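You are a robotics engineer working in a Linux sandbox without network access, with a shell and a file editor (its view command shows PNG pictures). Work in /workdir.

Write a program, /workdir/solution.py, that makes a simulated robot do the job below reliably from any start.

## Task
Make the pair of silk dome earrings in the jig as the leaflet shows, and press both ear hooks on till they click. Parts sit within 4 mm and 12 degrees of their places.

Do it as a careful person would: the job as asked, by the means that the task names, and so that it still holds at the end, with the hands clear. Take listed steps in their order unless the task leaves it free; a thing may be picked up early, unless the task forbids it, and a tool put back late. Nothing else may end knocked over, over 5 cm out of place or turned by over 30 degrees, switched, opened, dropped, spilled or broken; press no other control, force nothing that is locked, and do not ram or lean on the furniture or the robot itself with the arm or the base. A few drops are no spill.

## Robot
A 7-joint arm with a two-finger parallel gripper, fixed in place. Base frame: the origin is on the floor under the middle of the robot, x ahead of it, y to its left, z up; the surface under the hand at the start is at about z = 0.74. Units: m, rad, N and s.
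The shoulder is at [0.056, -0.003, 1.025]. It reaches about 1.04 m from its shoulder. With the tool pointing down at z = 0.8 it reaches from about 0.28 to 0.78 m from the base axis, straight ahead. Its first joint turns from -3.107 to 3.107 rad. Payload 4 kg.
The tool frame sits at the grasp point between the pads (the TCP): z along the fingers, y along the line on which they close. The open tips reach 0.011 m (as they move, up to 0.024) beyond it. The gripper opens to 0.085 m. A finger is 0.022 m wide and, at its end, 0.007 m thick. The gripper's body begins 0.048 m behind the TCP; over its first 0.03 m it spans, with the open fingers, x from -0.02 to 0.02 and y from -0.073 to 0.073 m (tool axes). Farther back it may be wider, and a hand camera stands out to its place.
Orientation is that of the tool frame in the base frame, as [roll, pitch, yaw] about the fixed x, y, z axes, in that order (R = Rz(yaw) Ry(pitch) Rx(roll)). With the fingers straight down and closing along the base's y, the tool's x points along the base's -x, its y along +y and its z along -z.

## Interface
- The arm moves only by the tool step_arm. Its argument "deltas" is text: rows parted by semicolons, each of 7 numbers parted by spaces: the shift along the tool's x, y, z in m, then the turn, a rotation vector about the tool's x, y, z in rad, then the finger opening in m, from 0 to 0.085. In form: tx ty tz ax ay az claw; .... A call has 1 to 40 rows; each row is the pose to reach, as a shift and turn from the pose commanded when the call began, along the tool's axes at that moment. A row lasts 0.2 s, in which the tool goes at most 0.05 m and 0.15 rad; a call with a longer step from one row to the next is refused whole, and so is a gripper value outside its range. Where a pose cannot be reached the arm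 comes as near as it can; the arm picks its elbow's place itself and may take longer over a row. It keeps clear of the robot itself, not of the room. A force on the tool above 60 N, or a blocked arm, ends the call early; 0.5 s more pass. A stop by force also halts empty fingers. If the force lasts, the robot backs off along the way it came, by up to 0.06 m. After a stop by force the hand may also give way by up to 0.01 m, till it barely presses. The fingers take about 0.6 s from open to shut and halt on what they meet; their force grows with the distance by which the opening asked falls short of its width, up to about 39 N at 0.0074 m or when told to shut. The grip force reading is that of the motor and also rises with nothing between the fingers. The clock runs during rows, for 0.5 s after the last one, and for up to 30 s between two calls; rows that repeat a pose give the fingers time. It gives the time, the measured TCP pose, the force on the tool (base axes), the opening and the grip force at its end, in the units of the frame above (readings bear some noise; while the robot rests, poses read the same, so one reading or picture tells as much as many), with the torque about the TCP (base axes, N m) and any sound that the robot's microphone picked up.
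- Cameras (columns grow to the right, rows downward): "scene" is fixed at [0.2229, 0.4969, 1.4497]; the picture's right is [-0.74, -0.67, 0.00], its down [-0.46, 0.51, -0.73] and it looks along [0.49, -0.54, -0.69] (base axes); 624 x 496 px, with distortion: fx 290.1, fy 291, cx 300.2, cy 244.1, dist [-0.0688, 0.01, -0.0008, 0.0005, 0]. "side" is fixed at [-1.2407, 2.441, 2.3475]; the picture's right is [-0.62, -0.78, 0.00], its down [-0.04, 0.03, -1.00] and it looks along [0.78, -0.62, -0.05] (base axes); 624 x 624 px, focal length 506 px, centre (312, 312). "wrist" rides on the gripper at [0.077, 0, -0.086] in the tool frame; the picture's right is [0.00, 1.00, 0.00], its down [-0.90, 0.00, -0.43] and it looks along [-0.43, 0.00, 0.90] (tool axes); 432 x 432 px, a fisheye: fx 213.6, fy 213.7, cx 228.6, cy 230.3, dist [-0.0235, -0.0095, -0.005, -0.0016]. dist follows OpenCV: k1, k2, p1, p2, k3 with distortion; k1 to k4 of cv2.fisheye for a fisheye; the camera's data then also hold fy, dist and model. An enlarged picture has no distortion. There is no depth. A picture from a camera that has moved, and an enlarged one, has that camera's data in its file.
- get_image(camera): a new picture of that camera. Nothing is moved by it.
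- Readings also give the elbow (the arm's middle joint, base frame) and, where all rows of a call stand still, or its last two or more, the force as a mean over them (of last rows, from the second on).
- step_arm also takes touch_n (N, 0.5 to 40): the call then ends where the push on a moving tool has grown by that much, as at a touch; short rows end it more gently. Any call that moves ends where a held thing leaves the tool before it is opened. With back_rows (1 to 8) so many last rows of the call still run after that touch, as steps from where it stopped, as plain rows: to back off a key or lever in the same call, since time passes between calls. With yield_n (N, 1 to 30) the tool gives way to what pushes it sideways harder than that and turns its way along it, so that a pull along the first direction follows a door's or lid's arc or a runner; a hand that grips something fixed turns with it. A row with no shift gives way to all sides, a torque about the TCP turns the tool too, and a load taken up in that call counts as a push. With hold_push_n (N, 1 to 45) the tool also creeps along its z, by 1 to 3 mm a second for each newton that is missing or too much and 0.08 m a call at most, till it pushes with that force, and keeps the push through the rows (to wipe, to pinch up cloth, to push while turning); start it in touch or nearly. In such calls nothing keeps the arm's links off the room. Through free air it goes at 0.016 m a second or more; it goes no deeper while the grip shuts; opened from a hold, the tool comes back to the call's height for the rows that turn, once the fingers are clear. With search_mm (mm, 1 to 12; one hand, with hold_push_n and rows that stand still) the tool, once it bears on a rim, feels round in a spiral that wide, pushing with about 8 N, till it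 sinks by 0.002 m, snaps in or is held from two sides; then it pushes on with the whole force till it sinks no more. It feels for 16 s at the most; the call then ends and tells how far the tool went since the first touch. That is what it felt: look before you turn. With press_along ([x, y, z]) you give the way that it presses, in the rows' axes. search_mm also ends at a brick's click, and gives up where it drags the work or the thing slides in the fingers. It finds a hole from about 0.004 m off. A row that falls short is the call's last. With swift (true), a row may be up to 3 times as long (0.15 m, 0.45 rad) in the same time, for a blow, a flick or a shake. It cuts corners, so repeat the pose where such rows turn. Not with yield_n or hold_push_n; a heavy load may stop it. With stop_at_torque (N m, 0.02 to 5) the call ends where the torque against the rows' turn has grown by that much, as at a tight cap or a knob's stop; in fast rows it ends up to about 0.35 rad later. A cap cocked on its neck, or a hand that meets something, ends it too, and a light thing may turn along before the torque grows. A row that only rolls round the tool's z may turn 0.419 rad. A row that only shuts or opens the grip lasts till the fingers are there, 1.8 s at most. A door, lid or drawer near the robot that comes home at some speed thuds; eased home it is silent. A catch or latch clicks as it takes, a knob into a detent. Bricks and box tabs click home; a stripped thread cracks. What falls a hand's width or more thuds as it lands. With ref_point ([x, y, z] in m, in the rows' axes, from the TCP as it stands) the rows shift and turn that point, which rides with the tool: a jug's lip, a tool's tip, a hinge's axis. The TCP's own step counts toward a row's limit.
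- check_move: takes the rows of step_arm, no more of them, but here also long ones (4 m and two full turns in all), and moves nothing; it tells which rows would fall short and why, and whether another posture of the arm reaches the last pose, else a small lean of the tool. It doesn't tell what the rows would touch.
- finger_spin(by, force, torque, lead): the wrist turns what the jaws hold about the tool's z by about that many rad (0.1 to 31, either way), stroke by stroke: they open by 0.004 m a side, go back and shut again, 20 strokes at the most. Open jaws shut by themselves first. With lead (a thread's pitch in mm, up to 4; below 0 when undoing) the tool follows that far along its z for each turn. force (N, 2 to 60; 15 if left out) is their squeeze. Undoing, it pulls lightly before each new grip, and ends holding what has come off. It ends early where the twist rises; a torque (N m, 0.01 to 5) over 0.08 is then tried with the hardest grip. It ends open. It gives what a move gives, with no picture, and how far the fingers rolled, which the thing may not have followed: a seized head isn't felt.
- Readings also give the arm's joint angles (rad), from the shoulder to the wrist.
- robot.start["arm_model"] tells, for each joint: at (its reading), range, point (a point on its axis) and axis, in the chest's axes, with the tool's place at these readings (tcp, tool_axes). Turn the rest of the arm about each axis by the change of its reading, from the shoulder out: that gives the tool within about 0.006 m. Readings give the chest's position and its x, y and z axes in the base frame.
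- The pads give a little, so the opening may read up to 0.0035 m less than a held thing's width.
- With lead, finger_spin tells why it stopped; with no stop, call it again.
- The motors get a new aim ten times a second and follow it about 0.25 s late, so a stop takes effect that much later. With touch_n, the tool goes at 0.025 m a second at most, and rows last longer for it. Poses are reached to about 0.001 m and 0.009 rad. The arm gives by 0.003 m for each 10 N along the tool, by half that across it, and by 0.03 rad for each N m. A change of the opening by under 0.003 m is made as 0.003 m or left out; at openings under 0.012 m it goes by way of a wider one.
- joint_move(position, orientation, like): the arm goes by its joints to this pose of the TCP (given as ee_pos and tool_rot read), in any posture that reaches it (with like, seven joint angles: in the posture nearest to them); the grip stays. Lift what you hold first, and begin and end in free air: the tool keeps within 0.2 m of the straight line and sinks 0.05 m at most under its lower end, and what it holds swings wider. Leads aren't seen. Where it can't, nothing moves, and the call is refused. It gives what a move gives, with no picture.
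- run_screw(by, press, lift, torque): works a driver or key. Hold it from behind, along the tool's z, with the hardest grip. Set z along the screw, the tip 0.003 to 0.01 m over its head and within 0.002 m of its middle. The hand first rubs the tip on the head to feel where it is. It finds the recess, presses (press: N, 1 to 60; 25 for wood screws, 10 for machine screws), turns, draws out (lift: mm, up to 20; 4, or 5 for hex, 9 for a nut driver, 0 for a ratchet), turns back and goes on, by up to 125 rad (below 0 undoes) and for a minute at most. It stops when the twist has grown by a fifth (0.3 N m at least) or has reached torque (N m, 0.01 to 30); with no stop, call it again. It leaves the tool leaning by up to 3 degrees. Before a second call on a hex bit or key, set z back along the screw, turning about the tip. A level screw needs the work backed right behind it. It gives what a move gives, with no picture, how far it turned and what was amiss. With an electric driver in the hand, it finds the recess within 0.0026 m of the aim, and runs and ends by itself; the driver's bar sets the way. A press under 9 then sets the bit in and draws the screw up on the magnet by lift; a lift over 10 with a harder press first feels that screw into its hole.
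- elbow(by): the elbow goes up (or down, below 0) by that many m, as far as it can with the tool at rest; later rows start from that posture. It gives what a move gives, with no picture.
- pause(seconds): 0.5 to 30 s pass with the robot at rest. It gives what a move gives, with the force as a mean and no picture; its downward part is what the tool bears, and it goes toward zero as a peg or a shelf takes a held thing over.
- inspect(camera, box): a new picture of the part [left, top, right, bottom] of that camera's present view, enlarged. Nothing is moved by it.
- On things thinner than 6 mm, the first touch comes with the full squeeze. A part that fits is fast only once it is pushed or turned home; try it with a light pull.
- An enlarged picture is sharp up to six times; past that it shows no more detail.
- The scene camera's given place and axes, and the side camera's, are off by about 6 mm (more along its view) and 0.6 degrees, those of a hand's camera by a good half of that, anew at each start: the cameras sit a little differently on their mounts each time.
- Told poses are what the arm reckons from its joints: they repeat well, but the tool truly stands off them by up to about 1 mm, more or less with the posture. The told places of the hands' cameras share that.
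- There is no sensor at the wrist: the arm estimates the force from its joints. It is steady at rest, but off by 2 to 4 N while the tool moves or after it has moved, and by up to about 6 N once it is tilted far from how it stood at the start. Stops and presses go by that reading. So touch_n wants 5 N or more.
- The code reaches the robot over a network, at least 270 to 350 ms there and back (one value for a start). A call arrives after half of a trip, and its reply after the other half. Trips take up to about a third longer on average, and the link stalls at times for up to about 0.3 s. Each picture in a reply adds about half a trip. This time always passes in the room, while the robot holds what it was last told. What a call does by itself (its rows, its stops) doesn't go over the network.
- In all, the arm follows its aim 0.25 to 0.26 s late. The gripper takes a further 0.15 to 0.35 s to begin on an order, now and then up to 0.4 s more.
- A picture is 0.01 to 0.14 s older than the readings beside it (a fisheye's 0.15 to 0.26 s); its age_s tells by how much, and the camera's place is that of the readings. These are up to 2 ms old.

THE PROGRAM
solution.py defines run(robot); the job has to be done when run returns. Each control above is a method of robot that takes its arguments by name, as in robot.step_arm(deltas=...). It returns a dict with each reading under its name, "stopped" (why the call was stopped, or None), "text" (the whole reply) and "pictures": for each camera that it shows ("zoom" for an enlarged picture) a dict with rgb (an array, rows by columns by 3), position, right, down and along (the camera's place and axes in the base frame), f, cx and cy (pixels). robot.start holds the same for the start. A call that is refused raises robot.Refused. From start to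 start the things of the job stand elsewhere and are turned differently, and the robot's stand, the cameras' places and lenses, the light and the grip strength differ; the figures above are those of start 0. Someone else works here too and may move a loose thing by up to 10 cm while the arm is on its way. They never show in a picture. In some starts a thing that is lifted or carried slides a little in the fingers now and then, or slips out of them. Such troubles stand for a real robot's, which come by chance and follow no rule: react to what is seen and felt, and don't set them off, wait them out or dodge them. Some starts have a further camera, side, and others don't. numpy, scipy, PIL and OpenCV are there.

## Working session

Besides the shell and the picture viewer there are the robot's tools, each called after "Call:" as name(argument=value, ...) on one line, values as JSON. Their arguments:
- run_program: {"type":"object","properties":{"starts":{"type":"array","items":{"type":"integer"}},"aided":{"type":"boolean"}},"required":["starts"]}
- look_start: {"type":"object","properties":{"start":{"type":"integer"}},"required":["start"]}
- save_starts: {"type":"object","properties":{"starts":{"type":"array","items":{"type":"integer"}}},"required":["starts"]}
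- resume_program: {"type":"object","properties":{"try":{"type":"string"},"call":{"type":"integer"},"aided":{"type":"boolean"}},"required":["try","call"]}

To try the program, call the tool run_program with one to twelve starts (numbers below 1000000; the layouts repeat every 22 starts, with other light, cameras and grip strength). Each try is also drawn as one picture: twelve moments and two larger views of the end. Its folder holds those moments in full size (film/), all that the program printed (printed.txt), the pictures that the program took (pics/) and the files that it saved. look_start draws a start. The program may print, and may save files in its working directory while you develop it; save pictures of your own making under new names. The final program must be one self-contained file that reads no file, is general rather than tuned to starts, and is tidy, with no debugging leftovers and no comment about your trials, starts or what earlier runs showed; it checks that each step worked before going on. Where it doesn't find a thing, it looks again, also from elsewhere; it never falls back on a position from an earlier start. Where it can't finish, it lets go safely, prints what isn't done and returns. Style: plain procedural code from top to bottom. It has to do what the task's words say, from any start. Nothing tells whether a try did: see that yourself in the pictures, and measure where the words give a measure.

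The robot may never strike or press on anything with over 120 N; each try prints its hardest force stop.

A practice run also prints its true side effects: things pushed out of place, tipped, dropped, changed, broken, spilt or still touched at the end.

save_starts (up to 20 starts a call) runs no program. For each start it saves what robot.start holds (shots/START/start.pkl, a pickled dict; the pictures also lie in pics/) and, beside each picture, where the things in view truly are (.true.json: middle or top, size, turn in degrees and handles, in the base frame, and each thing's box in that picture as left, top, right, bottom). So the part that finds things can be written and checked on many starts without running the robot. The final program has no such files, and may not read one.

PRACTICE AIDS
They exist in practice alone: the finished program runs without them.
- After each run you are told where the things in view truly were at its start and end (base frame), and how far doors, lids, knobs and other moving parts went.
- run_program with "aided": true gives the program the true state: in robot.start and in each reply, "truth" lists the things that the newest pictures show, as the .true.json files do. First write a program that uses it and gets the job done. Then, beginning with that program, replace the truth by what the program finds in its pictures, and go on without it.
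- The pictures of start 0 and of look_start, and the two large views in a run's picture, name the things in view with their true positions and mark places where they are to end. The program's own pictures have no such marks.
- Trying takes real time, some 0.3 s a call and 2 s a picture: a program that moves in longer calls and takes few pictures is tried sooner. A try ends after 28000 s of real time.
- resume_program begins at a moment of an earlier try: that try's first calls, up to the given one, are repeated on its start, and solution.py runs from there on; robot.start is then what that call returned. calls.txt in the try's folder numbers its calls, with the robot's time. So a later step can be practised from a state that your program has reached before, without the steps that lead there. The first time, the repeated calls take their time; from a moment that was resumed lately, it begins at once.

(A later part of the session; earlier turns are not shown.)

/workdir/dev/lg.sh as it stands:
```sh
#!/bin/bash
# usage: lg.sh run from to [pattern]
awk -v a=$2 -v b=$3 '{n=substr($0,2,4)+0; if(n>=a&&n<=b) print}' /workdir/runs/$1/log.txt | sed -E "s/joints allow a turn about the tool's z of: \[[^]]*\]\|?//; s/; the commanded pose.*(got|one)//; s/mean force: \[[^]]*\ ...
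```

```bash
cd /workdir; cat dev/src/70_handle.py
```

```text
# ---------------------------------------------------------------- choosing a grasp

def near_solids(point, but=None):
    """The ground, followed by the other obstacles that the hand could touch while it works at a point."""
    solids = obstacles(but)
    height = solids[:, 2] + np.linalg.norm(solids[:, 3:6], axis=1) + solids[:, 15] - point[2]
    near = distances(point[None], solids)[:, 0] < np.where(height > 0.02, 0.35, 0.11)
    near[:len(ground())] = True
    return solids[near]


def open_width(kind):
    return KINDS[kind].grip.width + FINGER_GAP * (2 if kind == "jig" else 1)


def finger_sweep(shut, wide):
    return np.vstack([hand_spheres(shut), hand_spheres(wide)])


def grasp_orientations(part, slants):
    """(cost, part, slant, tool orientation) for closing across a part's axis, with the hand at a slant to it."""
    options = []
    for own in [part] + [reversed_part(part)] * (part.kind in REVERSIBLE):
        base, spins = with_axis(own.R[:, 2]), [(spin, 0) for spin in np.radians(np.arange(0, 360, 15))]
        if part.kind == "jig":
            base, spins = own.R, [(0, 0), (np.pi, 0)]
        elif part.kind == "hook" and own.R[2, 2] > 0.9:
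            base, spins = own.R, [(HOOK_FLAT * (2 * k + 1 + off), abs(off)) for k in range(8) for off in (0, 0.6, -0.6)]
        for spin, unease in spins:
            for slant in np.radians(slants):
                R = base @ hand(spin, slant)
                lean, roll = angle_between(R[:, 2], -UP), abs(R[2, 1])
                if lean < 0.82:
                    cost = unease + lean + 2 * roll + 0.8 * (slant < 0) + 0.12 * effort(part.c, R)
                    options.append((cost, own, slant, R))
    return sorted(options, key=lambda option: option[0])


def reach_in(part, slant, R, offset, least_depth, spheres, solids):
    """The deepest free grasp with the part `offset` from the middle of the pads, or None."""
    hold, tip = KINDS[part.kind].grip, tip_reach(KINDS[part.kind].grip.width)
    depth = hold.depth * (np.cos(slant) if part.kind == "hook" and abs(slant) < 1.15 else 1)
    for _ in range(4):
        p = placed(hold.height * UP, part) - R @ [offset, 0, tip - depth]
        room = clearance(p, R, spheres, solids)
        if room > MM:
            break
        depth -= (1.1 * MM - room) / -R[2, 2]
        if depth < least_depth:
            return None
    else:
        return None
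    held = in_tool(part, p, R)
    load = placed_spheres(held)
    if part.kind == "hook" and any(abs(x) < 0.0125 and abs(y) > 0.0058 and z < tip + MM
                                   for x, y, z in placed(HOOK_WIRE, held)):
        return None
    back = max(0.022, 0.008 + np.max(tip - load[:, 2] + load[:, 3]))
    way = [p - d * R[:, 2] for d in np.arange(0.003, back, 0.004)] + [p + 0.015 * UP, p + 0.03 * UP]
    if not all(reachable(q, R, 0.5) for q in (p, way[-3], way[-1])):
        return None
    if min(clearance(q, R, spheres, solids) for q in way) < 0.8 * MM:
        return None
    others = solids[len(ground()):]
    beside = clearance(p, R, spheres, others) if len(others) else 1
    shallow = 250 * max(min(hold.depth, 0.0045) - depth, 0) + 500 * max(0.0018 - depth, 0)
    off_centre = 40 * abs(offset) + 400 * max(abs(offset) - 0.0075, 0)
    cost = shallow + off_centre + 120 * max(0.005 - beside, 0) + 0.5 * (not reachable(p, R))
    return SimpleNamespace(part=part, p=p, R=R, held=held, back=back, cost=cost)


def plan_grasp(part, slants, further_cost=lambda grasp: 0, least_depth=1.8 * MM):
    """The best grasp of a part, or None. `further_cost` rates a grasp for what follows; None rules it out."""
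    spheres = finger_sweep(KINDS[part.kind].grip.width, open_width(part.kind))
    solids, best = near_solids(middle_of(part), part), None
    for cost, own, slant, R in grasp_orientations(part, slants):
        if best is not None and cost > best.cost:
            break
        if not reachable(middle_of(part) - 0.02 * R[:, 2], R, 1):
            continue
        grasps = [reach_in(own, slant, R, offset * MM, least_depth, spheres, solids)
                  for offset in (0, 4, -4, 6, -6, 7.5, -7.5, 9, -9)]
        grasp = min(filter(None, grasps), key=lambda grasp: grasp.cost, default=None)
        if grasp is not None and (best is None or cost + grasp.cost < best.cost):
            more = further_cost(grasp)
            if more is not None and (best is None or cost + grasp.cost + more < best.cost):
                grasp.cost += cost + more
                best = grasp
    return best


# ---------------------------------------------------------------- taking, holding and setting down

def held_view():
    """An enlarged picture of the held part, placed in the tool frame."""
    height = KINDS[S.held.kind].height
    view = close_view(placed(height / 2 * UP, in_room(S.held)), 0.016 + height / 2)
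    view.p, view.R = np.zeros(3), np.eye(3)
    return view


def held_shape():
    """The shape of the held part; a soft one is squeezed to the width of the grip."""
    shape, across = SimpleNamespace(**vars(KINDS[S.held.kind])), S.held.R[1]
    squash = min(S.width / shape.grip.width, 1) - 1 if S.held.kind in ("dome", "bead") else 0

    def squeezed(points):
        return points + squash * np.outer(points @ across, across)

    shape.outlines = [(colour, [squeezed(piece) for piece in pieces]) for colour, pieces in shape.outlines]
    shape.wire = None if shape.wire is None else squeezed(shape.wire)
    return shape


def lose_hold():
    kind, S.held = S.held.kind, None
    raise Setback(f"the {kind} slipped out")


def measure_grip():
    """Measures where along the pads a part has been gripped, and how a hook has rolled."""
    view, shape, held = held_view(), held_shape(), S.held
    ways, rolls = [[0.004, 0, 0, 0, 0, 0], [0, 0.002, 0, 0, 0, 0], [0, 0, 0, 0, 0.01, 0]], [0]
    if held.kind == "hook":
        ways, rolls = ways + [np.r_[0, 0, 0, 0.5 * held.R[:, 2]]], [0, 0.4, -0.4]
    tries = [fit([view], pose(held.kind, held.c, held.R @ about_z(roll)), shape, 2 * MM, ways) for roll in rolls]
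    S.held = max(tries, key=lambda part: part.match)
    if S.held.match < 0.25 or filled([view], S.held) < 0.35:
        kind, S.held = held.kind, None
        set_fingers(open_width(kind))
        raise Setback(f"the {kind} is not seen in the fingers")


def look_in_hand():
    """Checks that the held part is still there and notes if it has slid; returns how far."""
    view, shape, before = held_view(), held_shape(), S.held
    # One picture cannot tell depth, so the part is taken to have slid the way its weight pulls it.
    visible = unit(np.cross([0, 1, 0], middle_of(before) - camera_pose(view)[0]))
    down = S.R[2] * [1, 0, 1]
    along = unit(visible + 8 * down * (down @ visible))
    ways = np.array([np.r_[0.01 * along, 0, 0, 0], [0, 0.002, 0, 0, 0, 0],
                     [0, 0, 0, 0, 0.02 if before.kind in REVERSIBLE else 0.3, 0]])
    held = fit([view], before, shape, 1.5 * MM, 0.1 * ways)
    slid = max((fit([view], before, shape, reach, ways) for reach in (2.5 * MM, 7 * MM)), key=lambda part: part.match)
    if slid.match > held.match + 0.06:
        held = slid
    if filled([view], held) < 0.35 and (before.kind == "dome" or S.width < S.held_width - 0.002):
        lose_hold()
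    if held.match < 0.25:
        raise Setback(f"the {before.kind} sits badly in the fingers")
    S.held = held
    return np.linalg.norm(held.c - before.c)


def check_hold(reply):
    """Raises a setback if what was held is gone. Returns whether the move was cut short by a mere slide."""
    alarm = "left the" in str(reply["stopped"])
    if S.held is None or not alarm and S.width > S.held_width - 0.003:
        return False
    set_fingers(S.opening)
    if S.width < KINDS[S.held.kind].grip.width - 0.0045 and S.held.kind != "dome":
        lose_hold()
    if S.held.kind != "jig":
        look_in_hand()
    S.held_width = S.width
    return alarm


def reach_down(p, R, kind):
    """Lowers the open fingers round a part, gently and in two stages, so that the second corrects the first."""
    for goal in (p - 0.007 * R[:, 2], p):
        if glide(goal, R, step=3 * MM, rest=1, touch_n=7)["stopped"]:
            short = (p - S.p) @ R[:, 2]
            tips = [S.p + S.R @ [0, side * (S.width / 2 + 0.0035), tip_reach(S.width) + 0.005] for side in (1, -1)]
            glide(S.p - MM * R[:, 2], rest=1)
            if short > 1.5 * MM:
                S.bumps += [solid(tip, [0.004, 0.002, 0.004], S.R) for tip in tips]
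                raise Setback(f"the fingers met something beside the {kind}")


def take_hold(grasp):
    """Closes the fingers on a part, after a last look at it from just above."""
    part, R, shape = grasp.part, grasp.R, KINDS[grasp.part.kind]
    set_fingers(open_width(part.kind))
    travel(grasp.p - grasp.back * R[:, 2], R, rest=3)
    view = close_view(middle_of(part), 0.09 if part.kind == "jig" else 0.03)
    seen = fit([view], part, ways=np.c_[0.005 * R.T[:2], np.zeros((2, 3))])
    if seen.match < 0.3 or np.linalg.norm(seen.c - part.c) > 0.004:
        raise Setback(f"the {part.kind} is no longer where it was")
    p = grasp.p + seen.c - part.c
    glide(p - (grasp.back - 0.003) * R[:, 2], R)
    reach_down(p, R, part.kind)
    set_fingers(shape.grip.squeeze)
    if S.width > shape.grip.width + 0.001:
        set_fingers(shape.grip.squeeze)
    if not -(0.008 if part.kind == "dome" else 0.003) < S.width - shape.grip.width < 0.003:
        set_fingers(open_width(part.kind))
        raise Setback(f"the fingers did not close on the {part.kind}")
    # Closing puts the part midway between the pads and its axis parallel to them.
    held = in_tool(seen, S.p, S.R)
    square = shortest_turn(held.R[:, 2], held.R[:, 2] * [1, 0, 1])
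    S.held = moved(held, np.r_[0, -placed(shape.grip.height * UP, held)[1], 0, square], shape.grip.height)
    S.held_width = S.width
    S.loose = [thing for thing in S.loose if not same_thing(part, thing)]
    S.clutter, S.bumps = [], []


def comes_away(p, R, resting):
    """Lifts a gripped part from a pose and tells by the load whether it leaves the board behind."""
    for height in (0.006, 0.014):
        check_hold(glide(p + height * UP, R, step=3 * MM, rest=3))
        if S.force[2] < resting - 4.5:
            return False
    return True


def work_loose(p, R, resting):
    """Twists a part that is jammed on one of the board's pegs to and fro under a light pull, till it comes off."""
    kind, centre = S.held.kind, p + R @ middle_of(S.held)
    twists = [about_z(0.45 * np.sin(phase)) for phase in np.linspace(0, 8 * np.pi, 80)]
    for _ in range(4):
        check_hold(follow([(centre + 0.007 * UP + twist @ (p - centre), twist @ R) for twist in twists]))
        if comes_away(p, R, resting):
            raise Setback(f"the {kind} was jammed and has to be gripped anew")
    glide(p, R, step=3 * MM)
    let_go(0.04)
    raise Setback(f"the {kind} is jammed on the board")


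def pick_up(grasp):
    """Grips a thing and lifts it."""
    take_hold(grasp)
    if grasp.part.kind == "jig":
        S.jig = None
    else:
        measure_grip()
        before = S.p, S.R, S.force[2]
        if not comes_away(*before) and over_board(middle_of(grasp.part)):
            work_loose(*before)
    check_hold(glide(S.p + 0.02 * UP, step=0.01))


def let_go(rise):
    """Opens the fingers a little and lifts them clear."""
    width, S.held = KINDS[S.held.kind].grip.width, None
    set_fingers(width + RELEASE_GAP)
    glide(S.p + rise * UP, step=0.015)


def free_spots(half):
    """Places on the table in front of the board with room round them, the most central first."""
    solids = obstacles()[1:]
    spots = [np.r_[(S.board.c + S.board.R @ [-BOARD_HALF[0] - gap, left, 0])[:2], S.table_z]
             for gap in (0.07, 0.1) for left in np.arange(-0.36, 0.37, 0.02)]
    room = balls(np.array([(0, y, 0.01) for y in np.linspace(-half, half, 7)]), 0)
    spots = [spot for spot in spots if spot[0] > 0.37 and clearance(spot, S.board.R, room, solids) > 0.062]
    return sorted(spots, key=lambda spot: abs(spot[1]) - 2 * spot[0])


def touching_down(spot, R):
    """The tool position at which the held thing, with its middle over a spot, comes to rest on the ground."""
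    p = spot + 0.1 * UP - R @ middle_of(S.held)
    return p - clearance(p, R, moving_spheres(), ground()[:1]) * UP


def set_down(spot, R):
    """Sets the held thing down on a spot, by touch; returns where it then is."""
    p = touching_down(spot, R)
    travel(p + 0.015 * UP, R)
    check_hold(glide(p - 0.004 * UP, R, step=2 * MM, touch_n=14 if S.held.kind == "jig" else 6))
    thing = in_room(S.held)
    let_go(0.04)
    return thing


def lay_out(handy=lambda part: True):
    """Sets the held thing down on a free spot of the table, if possible so that it lies handily.

    A dome is set down as upright as the hand allows, so that it drops onto its rim.
    """
    held, spheres, solids, options = S.held, moving_spheres(), obstacles(), []
    tips = np.radians(np.arange(-120, 121, 5)) if held.kind == "dome" else [0]
    orientations = [about_z(angle) @ S.R @ about_y(tip) for angle in np.radians(np.arange(0, 360, 30)) for tip in tips]
    for spot in free_spots(0.055 if held.kind == "jig" else 0.02)[:12:4]:
        for R in (R for R in orientations if R[2, 2] < -0.35):
            p = touching_down(spot, R)
            if reachable(p, R, 0.5) and clearance(p + 0.002 * UP, R, spheres, solids) > 0:
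                part = pose(held.kind, p + R @ held.c, R @ held.R)
                sideways = abs(unit(spot[:2]) @ part.R[:2, 2])
                unease = 4 * angle_between(part.R[:, 2], UP) + 100 * height_above_ground(part)
                options.append((sideways + unease + 0.1 * effort(p, R) + flat_distance(spot, S.p), spot, R, part))
    if not options:
        raise Setback("there is no free spot")
    options.sort(key=lambda option: option[0])
    _, spot, R, _ = next((option for option in options[:10] if handy(option[3])), options[0])
    thing = set_down(spot, R)
    if thing.kind == "jig":
        S.jig = thing
    else:
        S.loose.append(thing)


def nudge(part):
    """Draws a part that cannot be gripped a little way towards free room, with the shut finger tips on top of it."""
    middle, spheres, solids = middle_of(part), hand_spheres(0), near_solids(middle_of(part), part)
    own = placed_spheres(part)
    own = own[np.linalg.norm(own[:, :3] - middle, axis=1) < 0.012]
    top = np.r_[middle[:2], np.max(own[:, 2] + own[:, 3])]
    probe = np.array([[0, 0, 0.002 + middle[2] - top[2], 0]])
    ways = [about_z(angle)[:, 0] for angle in np.radians(np.arange(0, 360, 20))]
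    for way in sorted(ways, key=lambda way: -sum(clearance(top + d * way, np.eye(3), probe, solids[1:])
                                                 if not over_board(middle) else
                                                 clearance(top + d * way, np.eye(3), probe, solids[2:])
                                                 for d in (0.005, 0.012, 0.02))):
        for R in (hand(heading(way) + side, tilt) for tilt in (0, 0.3) for side in (0, np.pi)):
            p = top + 0.004 * way - tip_reach(0) * R[:, 2]
            ends = (p, p + 0.02 * way)
            if all(reachable(q, R, 0.5) and clearance(q, R, spheres, solids) > 0 for q in ends):
                set_fingers(0)
                travel(p + 0.015 * UP, R)
                glide(p - 0.002 * UP, R, step=2 * MM, touch_n=5)
                glide(S.p + 0.02 * way, R, step=2 * MM, rest=2)
                glide(S.p + 0.03 * UP, step=0.004)
                return
    raise Setback(f"the {part.kind} cannot be reached")
```

```bash
cd /workdir; cat dev/src/80_build.py; cat dev/wrap.py
```

```text
# ---------------------------------------------------------------- the jig

def jig_stands_well():
    """Whether the jig is level, within easy reach, and borne up under both holes."""
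    feet = placed(np.array([(x, y, 0) for x in (-0.052, 0.052) for y in (-0.014, 0.014)]), S.jig)
    borne = over_board(feet).all() or not over_board(feet, -0.018).any()
    return borne and S.jig.R[2, 2] > np.cos(0.04) and 0.36 < np.linalg.norm(S.jig.c[:2]) < 0.67


def ready_jig():
    """Finds the jig; if it leans on the board's edge or hangs over it, sets it flat on the table."""
    locate_jig()
    if jig_stands_well():
        return
    for thing in list(S.loose):
        if thing.kind in (None, "pin") and flat_distance(thing.c, S.jig.c) < 0.1 and any(thing is t for t in S.loose):
            look_at(thing)
    S.clutter = []
    grasp = plan_grasp(S.jig, (0, 15, -15, 25, -25))
    if grasp is None:
        raise Setback("the jig cannot be gripped")
    left = np.clip(S.jig.c[1], -0.1, 0.1)
    pick_up(grasp)
    spot = min(free_spots(0.055), key=lambda spot: abs(spot[1] - left) - 2 * spot[0], default=None)
    if spot is None:
        raise Setback("there is no room for the jig")
    ends = [S.board.R @ about_z(side) @ S.held.R.T for side in (np.pi / 2, -np.pi / 2)]
    S.jig = set_down(spot, min(ends, key=lambda R: effort(spot, R)))
    locate_jig()
    if not jig_stands_well():
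        raise Setback("the jig does not stand level")


# ---------------------------------------------------------------- building an earring

def seat_of(station, kind):
    """The axis on which a part goes on, the point where its foot enters, and the point where that ends up."""
    if kind == "pin":
        mouth = placed(HOLES[station.hole], S.jig)
        return S.jig.R[:, 2], mouth, mouth - HOLE_DEPTH * S.jig.R[:, 2]
    pin = station.parts[0]
    return pin.R[:, 2], placed(KINDS["pin"].height * UP, pin), placed(KINDS[kind].seat * UP, pin)


def plan_placing(held, station, reserve):
    """The best tool orientation for putting a held part on, and how far short of its seat the hand must stop.

    With `reserve`, the plan leaves room for the part to sit a little differently in the fingers.
    """
    axis, entry, seat = seat_of(station, held.kind)
    width = KINDS[held.kind].grip.width
    spheres, solids, best = finger_sweep(width, width + RELEASE_GAP), near_solids(seat), None
    slack, margin = (0, MM) if reserve else (0.8, -0.5 * MM)
    for spin in np.radians(np.arange(0, 360, 15)):
        R = with_axis(axis) @ about_z(spin) @ held.R.T
        p = seat - R @ held.c
        if not (reachable(p, R, slack) and reachable(p + 0.09 * axis, R, slack)):
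            continue
        q = joints_for(p, R)
        cost = 0.1 * effort(p, R) + 0.15 * abs(q[6]) + 0.3 * abs(q[4]) + 0.5 * (not reachable(p, R))
        for short in np.arange(0, np.linalg.norm(entry - seat) - (0.033 if held.kind == "dome" else 0.0045), MM):
            if best is not None and cost + 30 * short > best.cost:
                break
            if all(clearance(p + (short + up) * axis, R, spheres, solids) > margin for up in (0, 0.006, 0.015, 0.03)):
                best = SimpleNamespace(R=R, short=short, cost=cost + 30 * short)
                break
    return best


def grasp_for(part, station):
    """A grasp from which a part can be put on, or None."""
    def placing_cost(grasp):
        plan = plan_placing(grasp.held, station, reserve=True)
        return None if plan is None else plan.cost

    standing = abs(part.R[2, 2]) > 0.9
    return plan_grasp(part, (0, 15, 22, 30, 45, 50, 57, 65, -15, -30), placing_cost, -MM if standing else 1.8 * MM)


def righting_cost(grasp):
    """How badly a grasp serves for turning a dome upright; the hand can lean farthest with its camera on top."""
    slant = np.arctan2(grasp.held.R[0, 2], -grasp.held.R[2, 2])
    return 5 * abs(slant - 0.2) if grasp.part.kind == "dome" else 0


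def fetch(kind, station):
    """Picks up a part of a kind so that it can be put on; one that lies badly is first laid out afresh."""
    for _ in range(5):
        part = find(kind)
        grasp = grasp_for(part, station)
        if grasp is not None:
            pick_up(grasp)
            return
        slants = range(-165, 181, 15)
        grasp = plan_grasp(part, slants, righting_cost) or plan_grasp(part, slants, righting_cost, -1.5 * MM)
        if grasp is None:
            nudge(part)
        else:
            pick_up(grasp)
            lay_out(lambda laid: kind == "dome" or grasp_for(laid, station))
    raise Setback(f"the {kind} cannot be gripped the right way")


def measure_pin(station, views):
    """Fits the free end of a pin and lets its parts go along; returns whether it was seen."""
    pin, top = station.parts[0], KINDS[station.parts[-1].kind]
    shape = SimpleNamespace(**vars(KINDS["pin"]))
    shape.middle = shape.height
    if len(station.parts) > 1:
        shape.outlines = [("gold", [shaft(max(top.seat + top.height, 0.034) / MM)])]
    ways = np.diag([0.01, 0.01, 0.004, 0.05, 0.05, 0])[:5]
    seen = max((fit(views, pin, shape, reach, ways) for reach in (2.5 * MM, 8 * MM)), key=lambda part: part.match)
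    if seen.match < 0.35:
        return False
    carry_along(station.parts, pin, seen)
    return True


def sight_seat(station, R):
    """Measures the hole or the pin's tip with the hand turned as it will be for putting the part on."""
    axis, entry, _ = seat_of(station, S.held.kind)
    upright = handy_orientations(entry, lean_and_side(S.R)[1])
    views = stereo_views(entry - 0.012 * axis * bool(station.parts), 0.026, 0.15, 0.55, [R] + upright)
    if station.parts:
        return measure_pin(station, views)
    mouth = find_hole(views, entry)
    if mouth is not None:
        update_jig(fit(views, pose("jig", S.jig.c + mouth - entry, S.jig.R), reach=MM, ways=0.1 * ANY_WAY[:3]))
    return mouth is not None


def mouth_of(part):
    """The point of a part that meets the pin's tip first, or of a pin that meets the jig's hole."""
    return placed(DOME_CAP * UP, part) if part.kind == "dome" else part.c


def line_up(point, axis, R):
    """Brings the held part's mouth just over a point, with its axis along the given one."""
    for _ in range(3):
        R = turn(shortest_turn(R @ S.held.R[:, 2], axis)) @ R
        travel(point + 0.013 * axis - R @ S.held.c, R, rest=2)
        if look_in_hand() < MM:
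            break
    for height in (0.008, 0.0055, 0.0035, 0.0025):
        check_hold(glide(S.p + point + height * axis - mouth_of(in_room(S.held)), step=3 * MM, rest=1))
        if height < 0.008 and np.linalg.norm(np.cross(mouth_of(in_room(S.held)) - point, axis)) < 0.5 * MM:
            break


def put_on(station):
    """Threads the held part on its pin, or stands a pin in its hole, and lets go."""
    kind = S.held.kind
    for offset in MM * np.array([(0, 0), (0, 0), (-1.2, 0), (1.2, 0), (0, 1.2), (0, -1.2)]):
        plan = plan_placing(S.held, station, reserve=False)
        if plan is None:
            raise Setback(f"the {kind} is not held so that it can be put on")
        if not sight_seat(station, plan.R):
            raise Setback(f"the place for the {kind} is not to be seen")
        axis, entry, seat = seat_of(station, kind)
        aside = offset[0] * unit(np.cross(plan.R[:, 1], -axis)) + offset[1] * plan.R[:, 1]
        line_up(entry + aside, axis, plan.R)
        goal = seat + aside + (plan.short or -0.5 * MM) * axis
        reply = glide(S.p + goal - in_room(S.held).c, step=2 * MM, rest=1, touch_n=12 if kind == "pin" else 7)
        check_hold(reply)
        if (entry - mouth_of(in_room(S.held))) @ axis > (0.012 if kind == "dome" else 0.004):
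            let_go(placed(HOLES[station.hole], S.jig)[2] + 0.095 - (S.p + tip_reach(S.width) * S.R[:, 2])[2])
            return
        check_hold(glide(S.p + (0.015 + (entry - in_room(S.held).c) @ axis) * axis, step=0.006))
    raise Setback(f"the {kind} does not go on")


def add_part(station):
    fetch(ORDER[len(station.parts)], station)
    clicks, station.highest = S.clicks, len(station.parts)
    try:
        put_on(station)
    finally:
        station.doubt, station.clicked = True, S.clicks > clicks


def seen_on_pin(views, station, kind):
    """The pose of a part of a kind that the pictures show on a station's pin (a pin: in the hole), or None."""
    axis, entry, seat = seat_of(station, kind)
    shape = SimpleNamespace(**vars(KINDS[kind]))
    shape.outlines = [(shape.colour, shape.outlines[0][1])]
    ways = np.diag([0.005, 0.005, 0.01, 0.1, 0.1, kind == "hook"])
    spins = np.radians(np.arange(0, 360, 30 if kind == "hook" else 360))
    rises = [0.0015] if kind == "hook" else np.arange(0, np.linalg.norm(entry - seat), 0.005)
    part = max((fit(views, pose(kind, seat + rise * axis, with_axis(axis) @ about_z(spin)), shape, ways=ways)
                for rise in rises for spin in spins), key=lambda part: part.match * filled(views, part))
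    centred = np.linalg.norm(np.cross(mouth_of(part) - seat, axis)) < 0.005
    centred &= angle_between(part.R[:, 2], axis) < (0.6 if kind == "dome" else 0.25)
    return part if centred and part.match > 0.35 and filled(views, part) > 0.6 else None


def top_part(views, station):
    """The highest part that the pictures show at a station, or None."""
    for kind in ORDER[:min(station.highest, len(station.parts)) + 1][::-1]:
        part = seen_on_pin(views, station, kind)
        if part is not None:
            return part
    return None


def review(station):
    """Looks at a station, from a second side if something is amiss, and brings the list of its parts up to date."""
    for again in (False, True):
        target = placed(HOLES[station.hole], S.jig) + (0.045 if station.highest > 2 else 0.022) * UP
        part = top_part(stereo_views(target, 0.038, 0.16, 0.55, aside=1.5 * again), station)
        level = -1 if part is None else ORDER.index(part.kind)
        if again or level == station.highest:
            break
        if level + 1 < len(station.parts) or part is None:
            locate_jig()
    station.parts = station.parts[:level] + [part] if part else []
    station.doubt = False
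    if level == 1 and rise_of(station) > 0.028:  # the dome only perches on the pin's tip
        S.loose.append(station.parts.pop())
    elif level < station.highest:
        station.highest = max(level, 0)
        raise Setback(f"the {ORDER[level + 1]} is not in its place")


def rise_of(station):
    """How far the top part stands above its seat."""
    top = station.parts[-1]
    axis, _, seat = seat_of(station, top.kind)
    return (top.c - seat) @ axis


def wire_error(station):
    """The turn that would make a hook's wire point along the jig, the same way for both earrings."""
    return wrap(heading(S.jig.R[:, 0] * S.wire_way) - heading(station.parts[-1].R[:, 0]))


def push_down(axis, force):
    """Pushes the held part along an axis in short strokes, each put straight again, till it clicks or resists."""
    start, clicks, pushed = S.p, S.clicks, 0.0
    resting = np.array(glide(rest=2)["force"])
    while pushed < 0.04:
        aside = start - S.p - ((start - S.p) @ axis) * axis
        reply = glide(S.p + aside - 0.003 * axis, step=MM, rest=2)
        pushed += 0.003
        if S.clicks > clicks or reply["stopped"] or (reply["force"] - resting) @ axis > force:
            break
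    give = pushed - (start - S.p) @ axis
    glide(S.p + (give - MM) * axis, step=2 * MM, rest=1)
    return S.clicks > clicks


def press_home(station):
    """Grips the top part from above and pushes it down; a hook is first turned, and pushed until it clicks."""
    part = station.parts[-1]
    axis, hook = part.R[:, 2], part.kind == "hook"
    spin = turn(axis * wire_error(station)) if hook else np.eye(3)
    grasp = plan_grasp(part, [0], lambda grasp: 0 if reachable(grasp.p, spin @ grasp.R, 0.5) else None)
    grasp = grasp or plan_grasp(part, [0])
    if grasp is None:
        raise Setback(f"the {part.kind} cannot be gripped to be pressed")
    while not reachable(grasp.p, spin @ grasp.R, 0.5):
        spin = turn(0.8 * turn_vector(spin))
    try:
        take_hold(grasp)
        centre = middle_of(in_room(S.held))
        glide(centre + spin @ (S.p - centre), spin @ S.R, rest=1)
        if not station.clicked:
            station.clicked = push_down(axis, 32 if hook else 5) and hook
    finally:
        station.doubt = True
        if S.held is not None:
            let_go(0.05)


def next_job(station):
    """The stage that a station is at, and what has to be done there; nothing if the earring is finished."""
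    count = len(station.parts)
    if station.doubt:
        return 0, review
    if count < len(ORDER):
        return (count - 0.5, press_home) if count and rise_of(station) > 2.5 * MM else (count, add_part)
    if not station.clicked or abs(wire_error(station)) > np.radians(5):
        return count, press_home
    return np.inf, None


# ---------------------------------------------------------------- the whole job

def back_off():
    """Lifts the hand clear after a setback, and sets down what it still holds."""
    check_hold(glide(within_reach(S.p + 0.05 * UP, S.R), step=0.015))
    if S.held is not None:
        lay_out()
    set_fingers(0.085)


def attempt(step, *arguments):
    """Runs a step; after a setback, takes stock of the table and returns what went wrong."""
    try:
        step(*arguments)
        return None
    except (Setback, S.robot.Refused) as setback:
        reason = str(setback)
    for _ in range(3):
        try:
            if S.board is not None:
                back_off()
                survey()
            break
        except (Setback, S.robot.Refused):
            continue
    return reason


def run(robot):
    vars(S).update(robot=robot, table_z=0.74, cast=np.zeros(2), opening=0.085, held=None, clicks=0, calibrated=False,
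                   board=None, leaflet=None, jig=None, loose=[], stands=[], clutter=[], bumps=[])
    S.stations = [SimpleNamespace(hole=hole, parts=[], highest=0, doubt=False, clicked=False, tries={}, reason=None)
                  for hole in (0, 1)]
    note(robot.start)
    measure_arm(robot.start)
    measure_camera(robot.start)
    for step in (get_bearings, calibrate, ready_jig):
        reasons = []
        while len(reasons) < 5 and (reason := attempt(step)):
            reasons.append(reason)
        if len(reasons) == 5:
            print(f"Not done: neither earring is begun, because {reasons[-1]}.")
            return
    S.wire_way = -1 if S.jig.R[1, 0] > 0 else 1
    while True:
        waiting = [station for station in S.stations
                   if next_job(station)[1] and station.tries.get(len(station.parts), 0) < 12]
        if not waiting:
            break
        station = min(waiting, key=lambda station: next_job(station)[0])
        station.tries[len(station.parts)] = station.tries.get(len(station.parts), 0) + 1
        station.reason = attempt(next_job(station)[1], station) or station.reason
    attempt(view_from_above, 0)
    for station in S.stations:
        if next_job(station)[1]:
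            print(f"Not done: earring {station.hole + 1} has {len(station.parts)} of its 5 parts ({station.reason}).")


# ======== development wrapper (never part of the final file) ========
import pickle as _pk, traceback as _tb, time as _time, functools as _ft
_D = SimpleNamespace(depth=0, n=0, t=0.0, truth={}, replies=[], log=None, setbacks=[])
def _log(*a):
    if _D.log: print(f"[{_D.n:4d} {_D.t:6.1f}] " + "  " * _D.depth + " ".join(str(x) for x in a), file=_D.log, flush=True)
def _mm(v): return "(" + ",".join(f"{1000*x:.1f}" for x in v) + ")"
_NAMES = dict(jig="jig", pin="pin", dome="dome", spacer="spacer", bead="bead", hook="hook")
def _vs_truth(part):
    ts = [t for t in _D.truth.values() if part.kind in t["name"]]
    if not ts: return ""
    c = placed(KINDS[part.kind].height / 2 * UP + (np.array([0.0015, 0, 0]) if part.kind == "hook" else 0), part)
    t = min(ts, key=lambda t: np.linalg.norm(c - t["centre"]))
    return f" err{_mm(c - t['centre'])} Ttilt{t['tilt']} Tyaw{t['yaw']}"
def _fmt(x):
    if isinstance(x, SimpleNamespace):
        d = vars(x)
        if "hole" in d: return f"st{x.hole}[{len(x.parts)}]"
        if "back" in d:
            return (f"grasp p{_mm(x.p)} lean{np.degrees(angle_between(x.R[:,2],-UP)):.0f} side{np.degrees(lean_and_side(x.R)[1]):.0f} "
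                    f"held{_mm(x.held.c)} slant{np.degrees(np.arctan2(x.held.R[0,2],-x.held.R[2,2])):.0f} cost{x.cost:.2f}")
        if "short" in d: return f"plan side{np.degrees(lean_and_side(x.R)[1]):.0f} lean{np.degrees(angle_between(x.R[:,2],-UP)):.0f} short{1000*x.short:.0f}"
        if d.get("kind"):
            return (f"{x.kind}{_mm(x.c)} tilt{np.degrees(angle_between(x.R[:,2],UP)):.1f} ax{np.degrees(heading(x.R[:,2])):.0f} x{np.degrees(heading(x.R[:,0])):.0f}"
                    + (f" m{x.match:.2f}" if "match" in d else "") + _vs_truth(x))
        if "colour" in d: return f"{x.colour}{_mm(x.c)}"
        if "rgb" in d: return "view"
        return "ns"
    if isinstance(x, np.ndarray): return _mm(x) if x.shape == (3,) else "M"
    if isinstance(x, (list, tuple)): return f"[{len(x)}]"
    if isinstance(x, float): return f"{x:.4f}"
    if callable(x): return "fn"
    return str(x)
def _heldtxt():
    h = S.held
    if h is None: return "none"
    return f"{_mm(h.c)} slant{np.degrees(np.arctan2(h.R[0,2],-h.R[2,2])):.1f} m{getattr(h,'match',0):.2f} w{1000*S.width:.1f} room {_fmt(in_room(h))}"
_EXTRA = dict(look_in_hand=lambda a: _heldtxt(), take_hold=lambda a: _heldtxt(), measure_grip=lambda a: _heldtxt(),
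              locate_jig=lambda a: _fmt(S.jig), survey=lambda a: " ".join(_fmt(t) if not t.kind else t.kind + _mm(t.c) for t in S.loose),
              calibrate=lambda a: f"{np.round(1000*S.mount_error,1)} table {S.table_z:.4f}",
              get_bearings=lambda a: f"board {_mm(S.board.c)} leaflet {_mm(S.leaflet.c) if S.leaflet else None}",
              measure_pin=lambda a: _fmt(a[0].parts[0]), look_at=lambda a: f"table {S.table_z:.4f} clutter {len(S.clutter)}",
              review=lambda a: _fmt(a[0].parts[-1]) + f" rise {1000*rise_of(a[0]):.1f}" if a[0].parts else "empty")
def _traced(name, quiet=False):
    f = globals().get(name)
    if f is None: return
    @_ft.wraps(f)
    def g(*a, **k):
        head = name + "(" + ", ".join(_fmt(x) for x in a) + ")"
        if not quiet: _log(head)
        _D.depth += 1; t0 = _time.process_time()
        try:
            r = f(*a, **k)
        except Exception as e:
            _D.depth -= 1
            if not getattr(e, "logged", 0):
                e.logged = 1; _log(f"!! {name}: {type(e).__name__} {e}"); _D.setbacks.append(f"{_D.n}:{e}")
            raise
        _D.depth -= 1
        cpu = _time.process_time() - t0
        try: more = _EXTRA[name](a) if name in _EXTRA else ""
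        except Exception as e: more = f"<{e}>"
        if quiet or r is not None or more:
            _log(("" if quiet else "=> ") + (head if quiet else name), "->", _fmt(r), more, f"cpu{cpu:.1f}" if cpu > 1 else "")
        return r
    globals()[name] = g
for _n in ("get_bearings survey find calibrate locate_jig ready_jig take_hold let_go set_down lay_out fetch sight_seat put_on review press_home back_off "
           "nudge work_loose").split(): _traced(_n)
for _n in "look_at plan_grasp look_in_hand measure_pin seen_on_pin solve_mount find_hole measure_grip push_down".split(): _traced(_n, True)
class _Cap(BaseException): pass
_MAXCALLS, _MAXSET = 900, 5
class _Tap:
    def __init__(self, robot): self.robot = robot; self.start = robot.start; self.Refused = robot.Refused; self.see(robot.start)
    def see(self, r):
        _D.t = r.get("time", _D.t)
        if r.get("truth"): _D.truth = {i: t for i, t in enumerate(r["truth"])}
        _D.replies.append({k: ({c: {a: b for a, b in p.items() if a != "rgb"} for c, p in v.items()} if k == "pictures" else v) for k, v in r.items()})
    def __getattr__(self, n):
        f = getattr(self.robot, n)
        def g(**k):
            if _D.n >= _MAXCALLS or len(_D.setbacks) > _MAXSET: raise _Cap()
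            try: r = f(**k)
            except self.Refused as e:
                _D.replies.append({"refused": str(e)}); _log("REFUSED", n, e); raise
            _D.n += 1; self.see(r)
            odd = [l for l in r["text"].splitlines() if l.split(":")[0] not in ("time", "ee_pos", "tool_rot", "force", "moment", "grip_width", "grip_force", "joint angles", "elbow", "chest position", "chest axes")]
            if n not in ("inspect", "get_image") and (r["stopped"] or len(k) > 1 and n == "step_arm" or any("sound" in l or "hear" in l for l in odd)):
                _log("*", n, {a: b for a, b in k.items() if a != "deltas"}, _mm(r["ee_pos"]), "F", r["force"], f"w{1000*r['grip_width']:.1f}", "|".join(odd)[:300])
            return r
        return g
_run = run
def run(robot):
    _D.log = _D.log or open("log.txt", "w")
    try:
        _run(_Tap(robot))
    except _Cap:
        print("CAPPED")
    except Exception:
        print(_tb.format_exc()[-900:]); _log(_tb.format_exc())
    finally:
        _pk.dump(_D.replies, open("replies.pkl", "wb"))
        print(f"t={_D.t:.0f} calls={_D.n} cpu={_time.process_time():.0f}", [len(s.parts) for s in S.stations], "; ".join(_D.setbacks)[:600])
```

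```bash
cd /workdir; ls runs | tail -15; cat dev/x_drop.py; grep -n '!!' runs/017_start26/log.txt | cut -c1-150 | head; W=210 dev/lg.sh 017_start26 60 260 | head -70
```

```text
016_start4
016_start48
016_start70
017_start22
017_start23
017_start24
017_start25
017_start26
017_start27
017_start28
017_start29
017_start30
017_start31
017_start32
017_start33

# fault injection: drop some parts on the way to the jig
_MAXCALLS, _MAXSET = 1150, 16
_X = SimpleNamespace(done=set(), rng=None)
_put_on = put_on
def put_on(station):
    kind = S.held.kind
    if _X.rng is None:
        _X.rng = np.random.default_rng(int(abs(S.lens["f"] * 1e3 + S.mount_error[0] * 1e7)))
        _X.kinds = set(_X.rng.choice(["pin", "spacer", "bead", "hook"], 2, replace=False)) | {"dome"}
    if kind in _X.kinds and kind not in _X.done:
        _X.done.add(kind)
        f = _X.rng.uniform(0.1, 1.0)
        goal = placed(HOLES[station.hole], S.jig)
        p = np.r_[(1 - f) * S.p[:2] + f * goal[:2] + _X.rng.normal(0, 0.015, 2), S.table_z + _X.rng.uniform(0.11, 0.135) + 0.02 * (kind == "pin")]
        R = hand(heading(p) + _X.rng.uniform(-1, 1), 0.9 if kind == "dome" else _X.rng.uniform(0, 0.4))
        if kind == "dome":
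            R = hand(heading(p) + _X.rng.choice([-1.5, 1.5]), 1.15); p[2] = S.table_z + 0.1
        try:
            travel(within_reach(p, R), R)
            _log("INJECT drop", kind, _mm(S.p))
            keep = S.opening; held, S.held = S.held, None
            set_fingers(0.06); set_fingers(keep); S.held = held
        except Setback as e:
            _log("INJECT failed", e)
    return _put_on(station)
43:[  79  150.1]   !! sight_seat: Setback the pin slipped out
54:[ 105  191.5] !! review: Setback the pin is not in its place
185:[ 214  369.6] !! fetch: Setback the pin cannot be gripped the right way
345:[ 417  703.7] !! fetch: Setback the pin cannot be gripped the right way
475:[ 526  883.0] !! fetch: Setback the pin cannot be gripped the right way
605:[ 634 1060.3] !! fetch: Setback the pin cannot be gripped the right way
735:[ 743 1241.0] !! fetch: Setback the pin cannot be gripped the right way
865:[ 852 1422.0] !! fetch: Setback the pin cannot be gripped the right way
995:[ 961 1602.5] !! fetch: Setback the pin cannot be gripped the right way
1125:[1069 1780.5] !! fetch: Setback the pin cannot be gripped the right way
63 look_at -> pin(501.3,-59.3,751.2) tilt0.1 ax-170 x0 m0.96 err(1.2,0.7,0.2) Ttilt0 Tyaw-90.0 table 0.7402 clutter 4 
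63 plan_grasp -> grasp p(501.2,-59.3,794.3) lean0 side-95 held(-0.0,-0.0,43.1) slant0 cost0.17  
68 * step_arm {'touch_n': 7} (501.0,-59.6,801.2) F [0.8, -0.1, -0.9] w17.2 
69 * step_arm {'touch_n': 7} (501.1,-60.2,794.5) F [-1.2, 0.3, -0.1] w17.2 
70 => take_hold -> None (-0.6,-0.0,43.6) slant0.0 m0.00 w8.1 room pin(501.4,-59.6,751.2) tilt0.2 ax-177 x0 err(0.3,0.3,0.2) Ttilt1 Tyaw-90.0 
71 measure_grip() -> None (-0.1,-0.4,43.6) slant0.1 m0.66 w8.1 room pin(502.0,-59.7,751.3) tilt0.2 ax-151 x0 err(0.9,0.2,0.3) Ttilt1 Tyaw-90.0 
75 INJECT drop pin (436.9,-5.2,876.4)
76 * step_arm {} (436.9,-5.1,876.0) F [0.4, 0.8, -0.5] w60.1 heard: thud
77 put_on(st0[0])
79 !! sight_seat: Setback the pin slipped out
79 back_off()
81 survey()
93 => survey -> None teal(688.0,-124.5,759.2) gold(659.5,16.5,759.2) gold(571.0,-73.5,759.2) teal(667.0,148.5,759.2) blue(614.5,-124.5,759.2) gold(461.5,22.5,759.2) blue(662.5,-45.0,759.2) gold(622.0,148.5,759.
93 review(st0[0])
97 seen_on_pin([2], st0[0], pin) -> None  
97 locate_jig()
101 find_hole([2], (398.5,-4.5,761.5)) -> (398.9,-3.9,761.9)  
101 find_hole([2], (398.4,75.5,761.6)) -> (398.6,76.3,761.8)  
101 => locate_jig -> None jig(398.7,36.2,738.7) tilt0.1 ax138 x90 m0.61 err(1.7,1.2,-0.8) Ttilt0 Tyaw-90.0 
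105 seen_on_pin([2], st0[0], pin) -> None  
105 !! review: Setback the pin is not in its place
105 back_off()
107 survey()
119 => survey -> None teal(688.0,-124.5,759.2) gold(658.0,252.0,759.2) gold(571.0,-73.5,759.2) teal(667.0,148.5,759.2) blue(614.5,-124.5,759.2) gold(460.0,21.0,759.2) blue(662.5,-45.0,759.2) gold(622.0,150.0,75
119 fetch(pin, st0[0])
123 look_at -> pin(441.4,1.0,743.2) tilt79.8 ax50 x80 m0.74 err(1.7,1.1,-1.1) Ttilt79 Tyaw129.0 table 0.7380 clutter 0 
123 plan_grasp -> None  
123 plan_grasp -> None  
123 plan_grasp -> grasp p(457.6,29.8,772.5) lean37 side43 held(-9.4,0.0,43.1) slant45 cost5.18  
128 * step_arm {'touch_n': 7} (459.1,33.0,778.7) F [0.2, -1.0, 1.9] w17.2 
129 * step_arm {'touch_n': 7} (457.1,29.6,773.2) F [0.9, -0.9, 2.6] w17.2 
130 => take_hold -> None (-9.1,0.0,43.5) slant44.9 m0.00 w8.1 room pin(441.0,0.8,743.4) tilt79.8 ax50 x80 err(2.2,0.9,-0.9) Ttilt79 Tyaw134.0 
131 measure_grip() -> None (-9.9,-0.1,43.5) slant44.9 m0.51 w8.1 room pin(440.6,1.7,743.9) tilt79.9 ax50 x80 err(1.9,1.8,-0.5) Ttilt79 Tyaw134.0 
134 lay_out(fn)
134 plan_grasp -> None  
134 plan_grasp -> None  
134 plan_grasp -> None  
134 plan_grasp -> None  
134 plan_grasp -> None  
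134 plan_grasp -> None  
134 plan_grasp -> None  
134 plan_grasp -> None  
134 plan_grasp -> None  
134 plan_grasp -> None  
134 set_down((398.1,-124.0,738.0), M)
136 * step_arm {'touch_n': 6} (394.3,-113.3,767.5) F [1.4, -0.2, 3.5] w7.5 
138 => set_down -> pin(394.5,-147.0,738.3) tilt79.9 ax80 x110 err(-0.0,1.0,-0.1) Ttilt92 Tyaw170.0  
142 look_at -> pin(395.7,-148.0,745.1) tilt92.3 ax80 x-149 m0.76 err(1.4,0.5,-0.1) Ttilt92 Tyaw170.0 table 0.7397 clutter 0 
142 plan_grasp -> None  
142 plan_grasp -> grasp p(400.5,-121.6,765.3) lean2 side80 held(-26.0,0.0,21.2) slant90 cost0.47  
147 * step_arm {'touch_n': 7} (399.6,-121.5,772.1) F [0.3, 0.6, -0.6] w17.7 
148 * step_arm {'touch_n': 7} (400.8,-121.0,765.7) F [-0.4, -0.3, 0.6] w17.7 
149 => take_hold -> None (-26.5,-0.0,21.6) slant90.1 m0.00 w7.5 room pin(395.9,-147.8,745.1) tilt92.3 ax80 x-149 err(1.7,0.6,-0.2) Ttilt92 Tyaw170.0 
150 measure_grip() -> None (-26.8,0.1,21.6) slant90.2 m0.54 w7.5 room pin(395.8,-147.8,745.3) tilt92.4 ax80 x-149 err(1.5,0.7,-0.1) Ttilt92 Tyaw170.0 
153 lay_out(fn)
153 plan_grasp -> None  
153 plan_grasp -> None  
153 plan_grasp -> None  
153 plan_grasp -> None  
153 plan_grasp -> None  
153 plan_grasp -> None  
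153 plan_grasp -> None  
153 plan_grasp -> None  
153 plan_grasp -> None  
153 plan_grasp -> None  
153 set_down((398.1,-124.0,739.7), M)
155 * step_arm {'touch_n': 6} (397.5,-121.3,765.8) F [0.4, 0.8, 0.6] w7.5 stopped in row 10: TOUCH
157 => set_down -> pin(392.7,-148.4,745.2) tilt92.3 ax80 x-150 err(1.5,1.0,-0.0) Ttilt92 Tyaw170.0  
161 look_at -> pin(392.7,-148.6,745.3) tilt92.2 ax80 x-123 m0.75 err(1.4,0.8,0.1) Ttilt92 Tyaw170.0 table 0.7399 clutter 0 
161 plan_grasp -> None  
```

```bash
cd /workdir; cat dev/replay.py dev/views.py; cat dev/t_plan.py | head -40
```

```text
"""Replays a recorded try offline: replay(run, upto, hook) re-executes that run's solution.py (or current src) on recorded replies."""
import pickle, glob, sys, os, io
import numpy as np
from PIL import Image
np.set_printoptions(precision=3,suppress=True,linewidth=170)
class Stop(BaseException): pass
def picmap(run):
    d=f'/workdir/runs/{run}'
    files=sorted((f for f in glob.glob(d+'/pics/*.png') if not os.path.basename(f).startswith('000')),key=lambda f:int(os.path.basename(f).split('_')[0]))
    calls=[int(l.split()[0]) for l in open(d+'/calls.txt') if l.split()[-1] in ('inspect','get_image')]
    assert len(files)>=len(calls),(len(files),len(calls))
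    return dict(zip(calls,files))
class Robot:
    replay=True
    class Refused(Exception): pass
    def __init__(self,run,upto):
        self.dir=f'/workdir/runs/{run}'; self.R=pickle.load(open(self.dir+'/replies.pkl','rb')); self.i=0; self.n=0; self.upto=upto; self.calls=[]
        self.pics=picmap(run); self.start=self.fill(self.R[0])
    def fill(self,r):
        r=dict(r); r['pictures']={c:dict(p,rgb=np.array(Image.open(self.pics.get(self.n) or f'{self.dir}/pics/000_{c}.png').convert('RGB'))) for c,p in r.get('pictures',{}).items()}
        return r
    def __getattr__(self,name):
        def g(**k):
            self.calls.append((name,k))
            if self.n>=self.upto: raise Stop()
            self.i+=1; r=self.R[self.i]
            if 'refused' in r: raise self.Refused(r['refused'])
            self.n+=1
            return self.fill(r)
        return g
def replies(run): return [r for r in pickle.load(open(f'/workdir/runs/{run}/replies.pkl','rb')) if 'refused' not in r]
def replay(run,upto):
    """returns (globals, robot, frames) stopped just before call upto+1"""
    G={}; src=open(f'/workdir/runs/{run}/solution.py').read()
    exec(compile(src,f'/workdir/runs/{run}/solution.py','exec'),G)
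    G['_D'].log=io.StringIO(); rb=Robot(run,upto); frames={}
    try: G['_run'](G['_Tap'](rb))
    except Stop as e:
        tb=e.__traceback__
        while tb: frames[tb.tb_frame.f_code.co_name]=dict(tb.tb_frame.f_locals); tb=tb.tb_next
    return G,rb,frames
"""Rebuilds views from a run's saved pictures, for the current sources."""
import sys, json, re; sys.path.insert(0,'/workdir/dev')
from load import *
from replay import picmap
def setup(run):
    d=f'/workdir/runs/{run}'; n=int(run.split('start')[1])
    j=json.load(open(d+'/pics/000_wrist.json')); j['rgb']=np.array(Image.open(d+'/pics/000_wrist.png').convert('RGB'))
    if os.path.exists(d+'/replies.pkl'): st=pickle.load(open(d+'/replies.pkl','rb'))[0]
    else: st=pickle.load(open(f'/workdir/shots/{n}/start.pkl','rb'))
    st=dict(st); st['pictures']={'wrist':j}; note(st); measure_arm(st); measure_camera(st)
    vars(S).update(table_z=0.74, cast=np.zeros(2), opening=0.085, held=None, board=None, leaflet=None, jig=None, calibrated=True, loose=[], stands=[], clutter=[], bumps=[], stations=[])
    S.map=picmap(run)
    m=re.search(r'calibrate -> None \[([^\]]*)\]',open(d+'/log.txt').read())
    if m: S.mount_error=np.array([float(x) for x in m.group(1).split()])/1000
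    v=getview(min(S.map)); find_board(v); find_board(v); find_leaflet([v])
def getview(n):
    n=min(S.map,key=lambda k:abs(k-n)); j=json.load(open(S.map[n][:-3]+'json')); j['rgb']=np.array(Image.open(S.map[n]).convert('RGB')); return as_view(j)
"""Offline: can every part of the 12 known layouts be gripped and put on?"""
import sys,time; sys.path.insert(0,'/workdir/dev')
from load import *
M=pickle.load(open('/workdir/dev/mount.pkl','rb'))
def stack(st,n):
    foot=placed(HOLES[st.hole],S.jig)-HOLE_DEPTH*UP
    st.parts=[pose(k,foot+KINDS[k].seat*UP,np.eye(3)) for k in ORDER[:n]]
def desc(g): return 'None' if g is None else f"lean{np.degrees(angle_between(g.R[:,2],-UP)):.0f} sl{np.degrees(np.arctan2(g.held.R[0,2],-g.held.R[2,2])):.0f} g{np.round(1000*(placed(KINDS[g.part.kind].grip.height*UP,g.held)-[0,0,tip_reach(KINDS[g.part.kind].grip.width)]),1)[[0,2]]} c{g.cost:.1f}"
def world(n):
    D=load(n); S.mount_error=np.array(M[n]) if not isinstance(M[n],tuple) else np.array(M[n][0])
    vars(S).update(cast=np.zeros(2),board=None,leaflet=None,jig=None,loose=[],stands=[],clutter=[],bumps=[],calibrated=True)
    S.stations=[SimpleNamespace(hole=h,parts=[],doubt=False) for h in (0,1)]
    find_board(D['high']); find_board(D['high']); find_leaflet([D['high']]+D['survey'])
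    f=f'/tmp/world{n}.pkl'
    if not os.path.exists(f):
        out=[]
        for t,vs in D['looks']:
            if 'jig' in t['name']: out.append((fit_jig(vs,spot_jig(D['high'])),[],t)); continue
            p=recognise(vs,colour_of(t['name']),np.array(t['centre'])); out+=[(p,clutter_round(vs,p),t)] if p else []
        pickle.dump(out,open(f,'wb'))
    out=pickle.load(open(f,'rb'))
    S.jig=[p for p,_,t in out if 'jig' in t['name']][0]; S.loose=[p for p,_,t in out if 'jig' not in t['name']]
    S.stands=[solid(p.c,[0.016,0.016,0.008],S.board.R) for p in S.loose if p.kind=='pin']
    S.p=np.array([0.5,0,0.9]); S.R=hand(0); S.width=0.085
    return out
if __name__=='__main__':
  for n in map(int,sys.argv[1:]):
    out=world(n); txt=[]
    for p,_,t in out:
        if p.kind not in t['name'] or p.kind!='jig' and (p.match<0.7 or abs(min(np.degrees(angle_between(p.R[:,2],UP)),180)-t['tilt'])>8 and p.kind not in REVERSIBLE): txt.append(f"VIS {t['name']} {p.kind} {p.match:.2f}")
    if not jig_stands_well():
        g=plan_grasp(S.jig,(0,15,-15,25,-25)); txt.append('jig '+desc(g)); left=np.clip(S.jig.c[1],-.1,.1); S.jig=None
        spot=min(free_spots(0.055), key=lambda spot: abs(spot[1]-left)-2*spot[0]); S.jig=pose('jig',spot,about_z(np.pi/2)); txt.append(str(spot[:2]))
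    for lev,k in enumerate(ORDER):
        for i,(p,cl,t) in enumerate(sorted([o for o in out if o[0].kind==k],key=lambda o:o[0].c[0])):
            for j,st in enumerate(S.stations): stack(st,lev+(j<i))
            S.clutter=cl; t0=time.time(); g=grasp_for(p,S.stations[i])
            if g is None:
                g=plan_grasp(p,range(-165,181,15)) or plan_grasp(p,range(-165,181,15),least_depth=-1.5*MM); txt.append(f'{k} RELAY {desc(g)} {time.time()-t0:.0f}s')
            elif g.cost>1 : txt.append(f'{k} {desc(g)} sh{1000*plan_placing(g.held,S.stations[i],True).short:.0f}')
```

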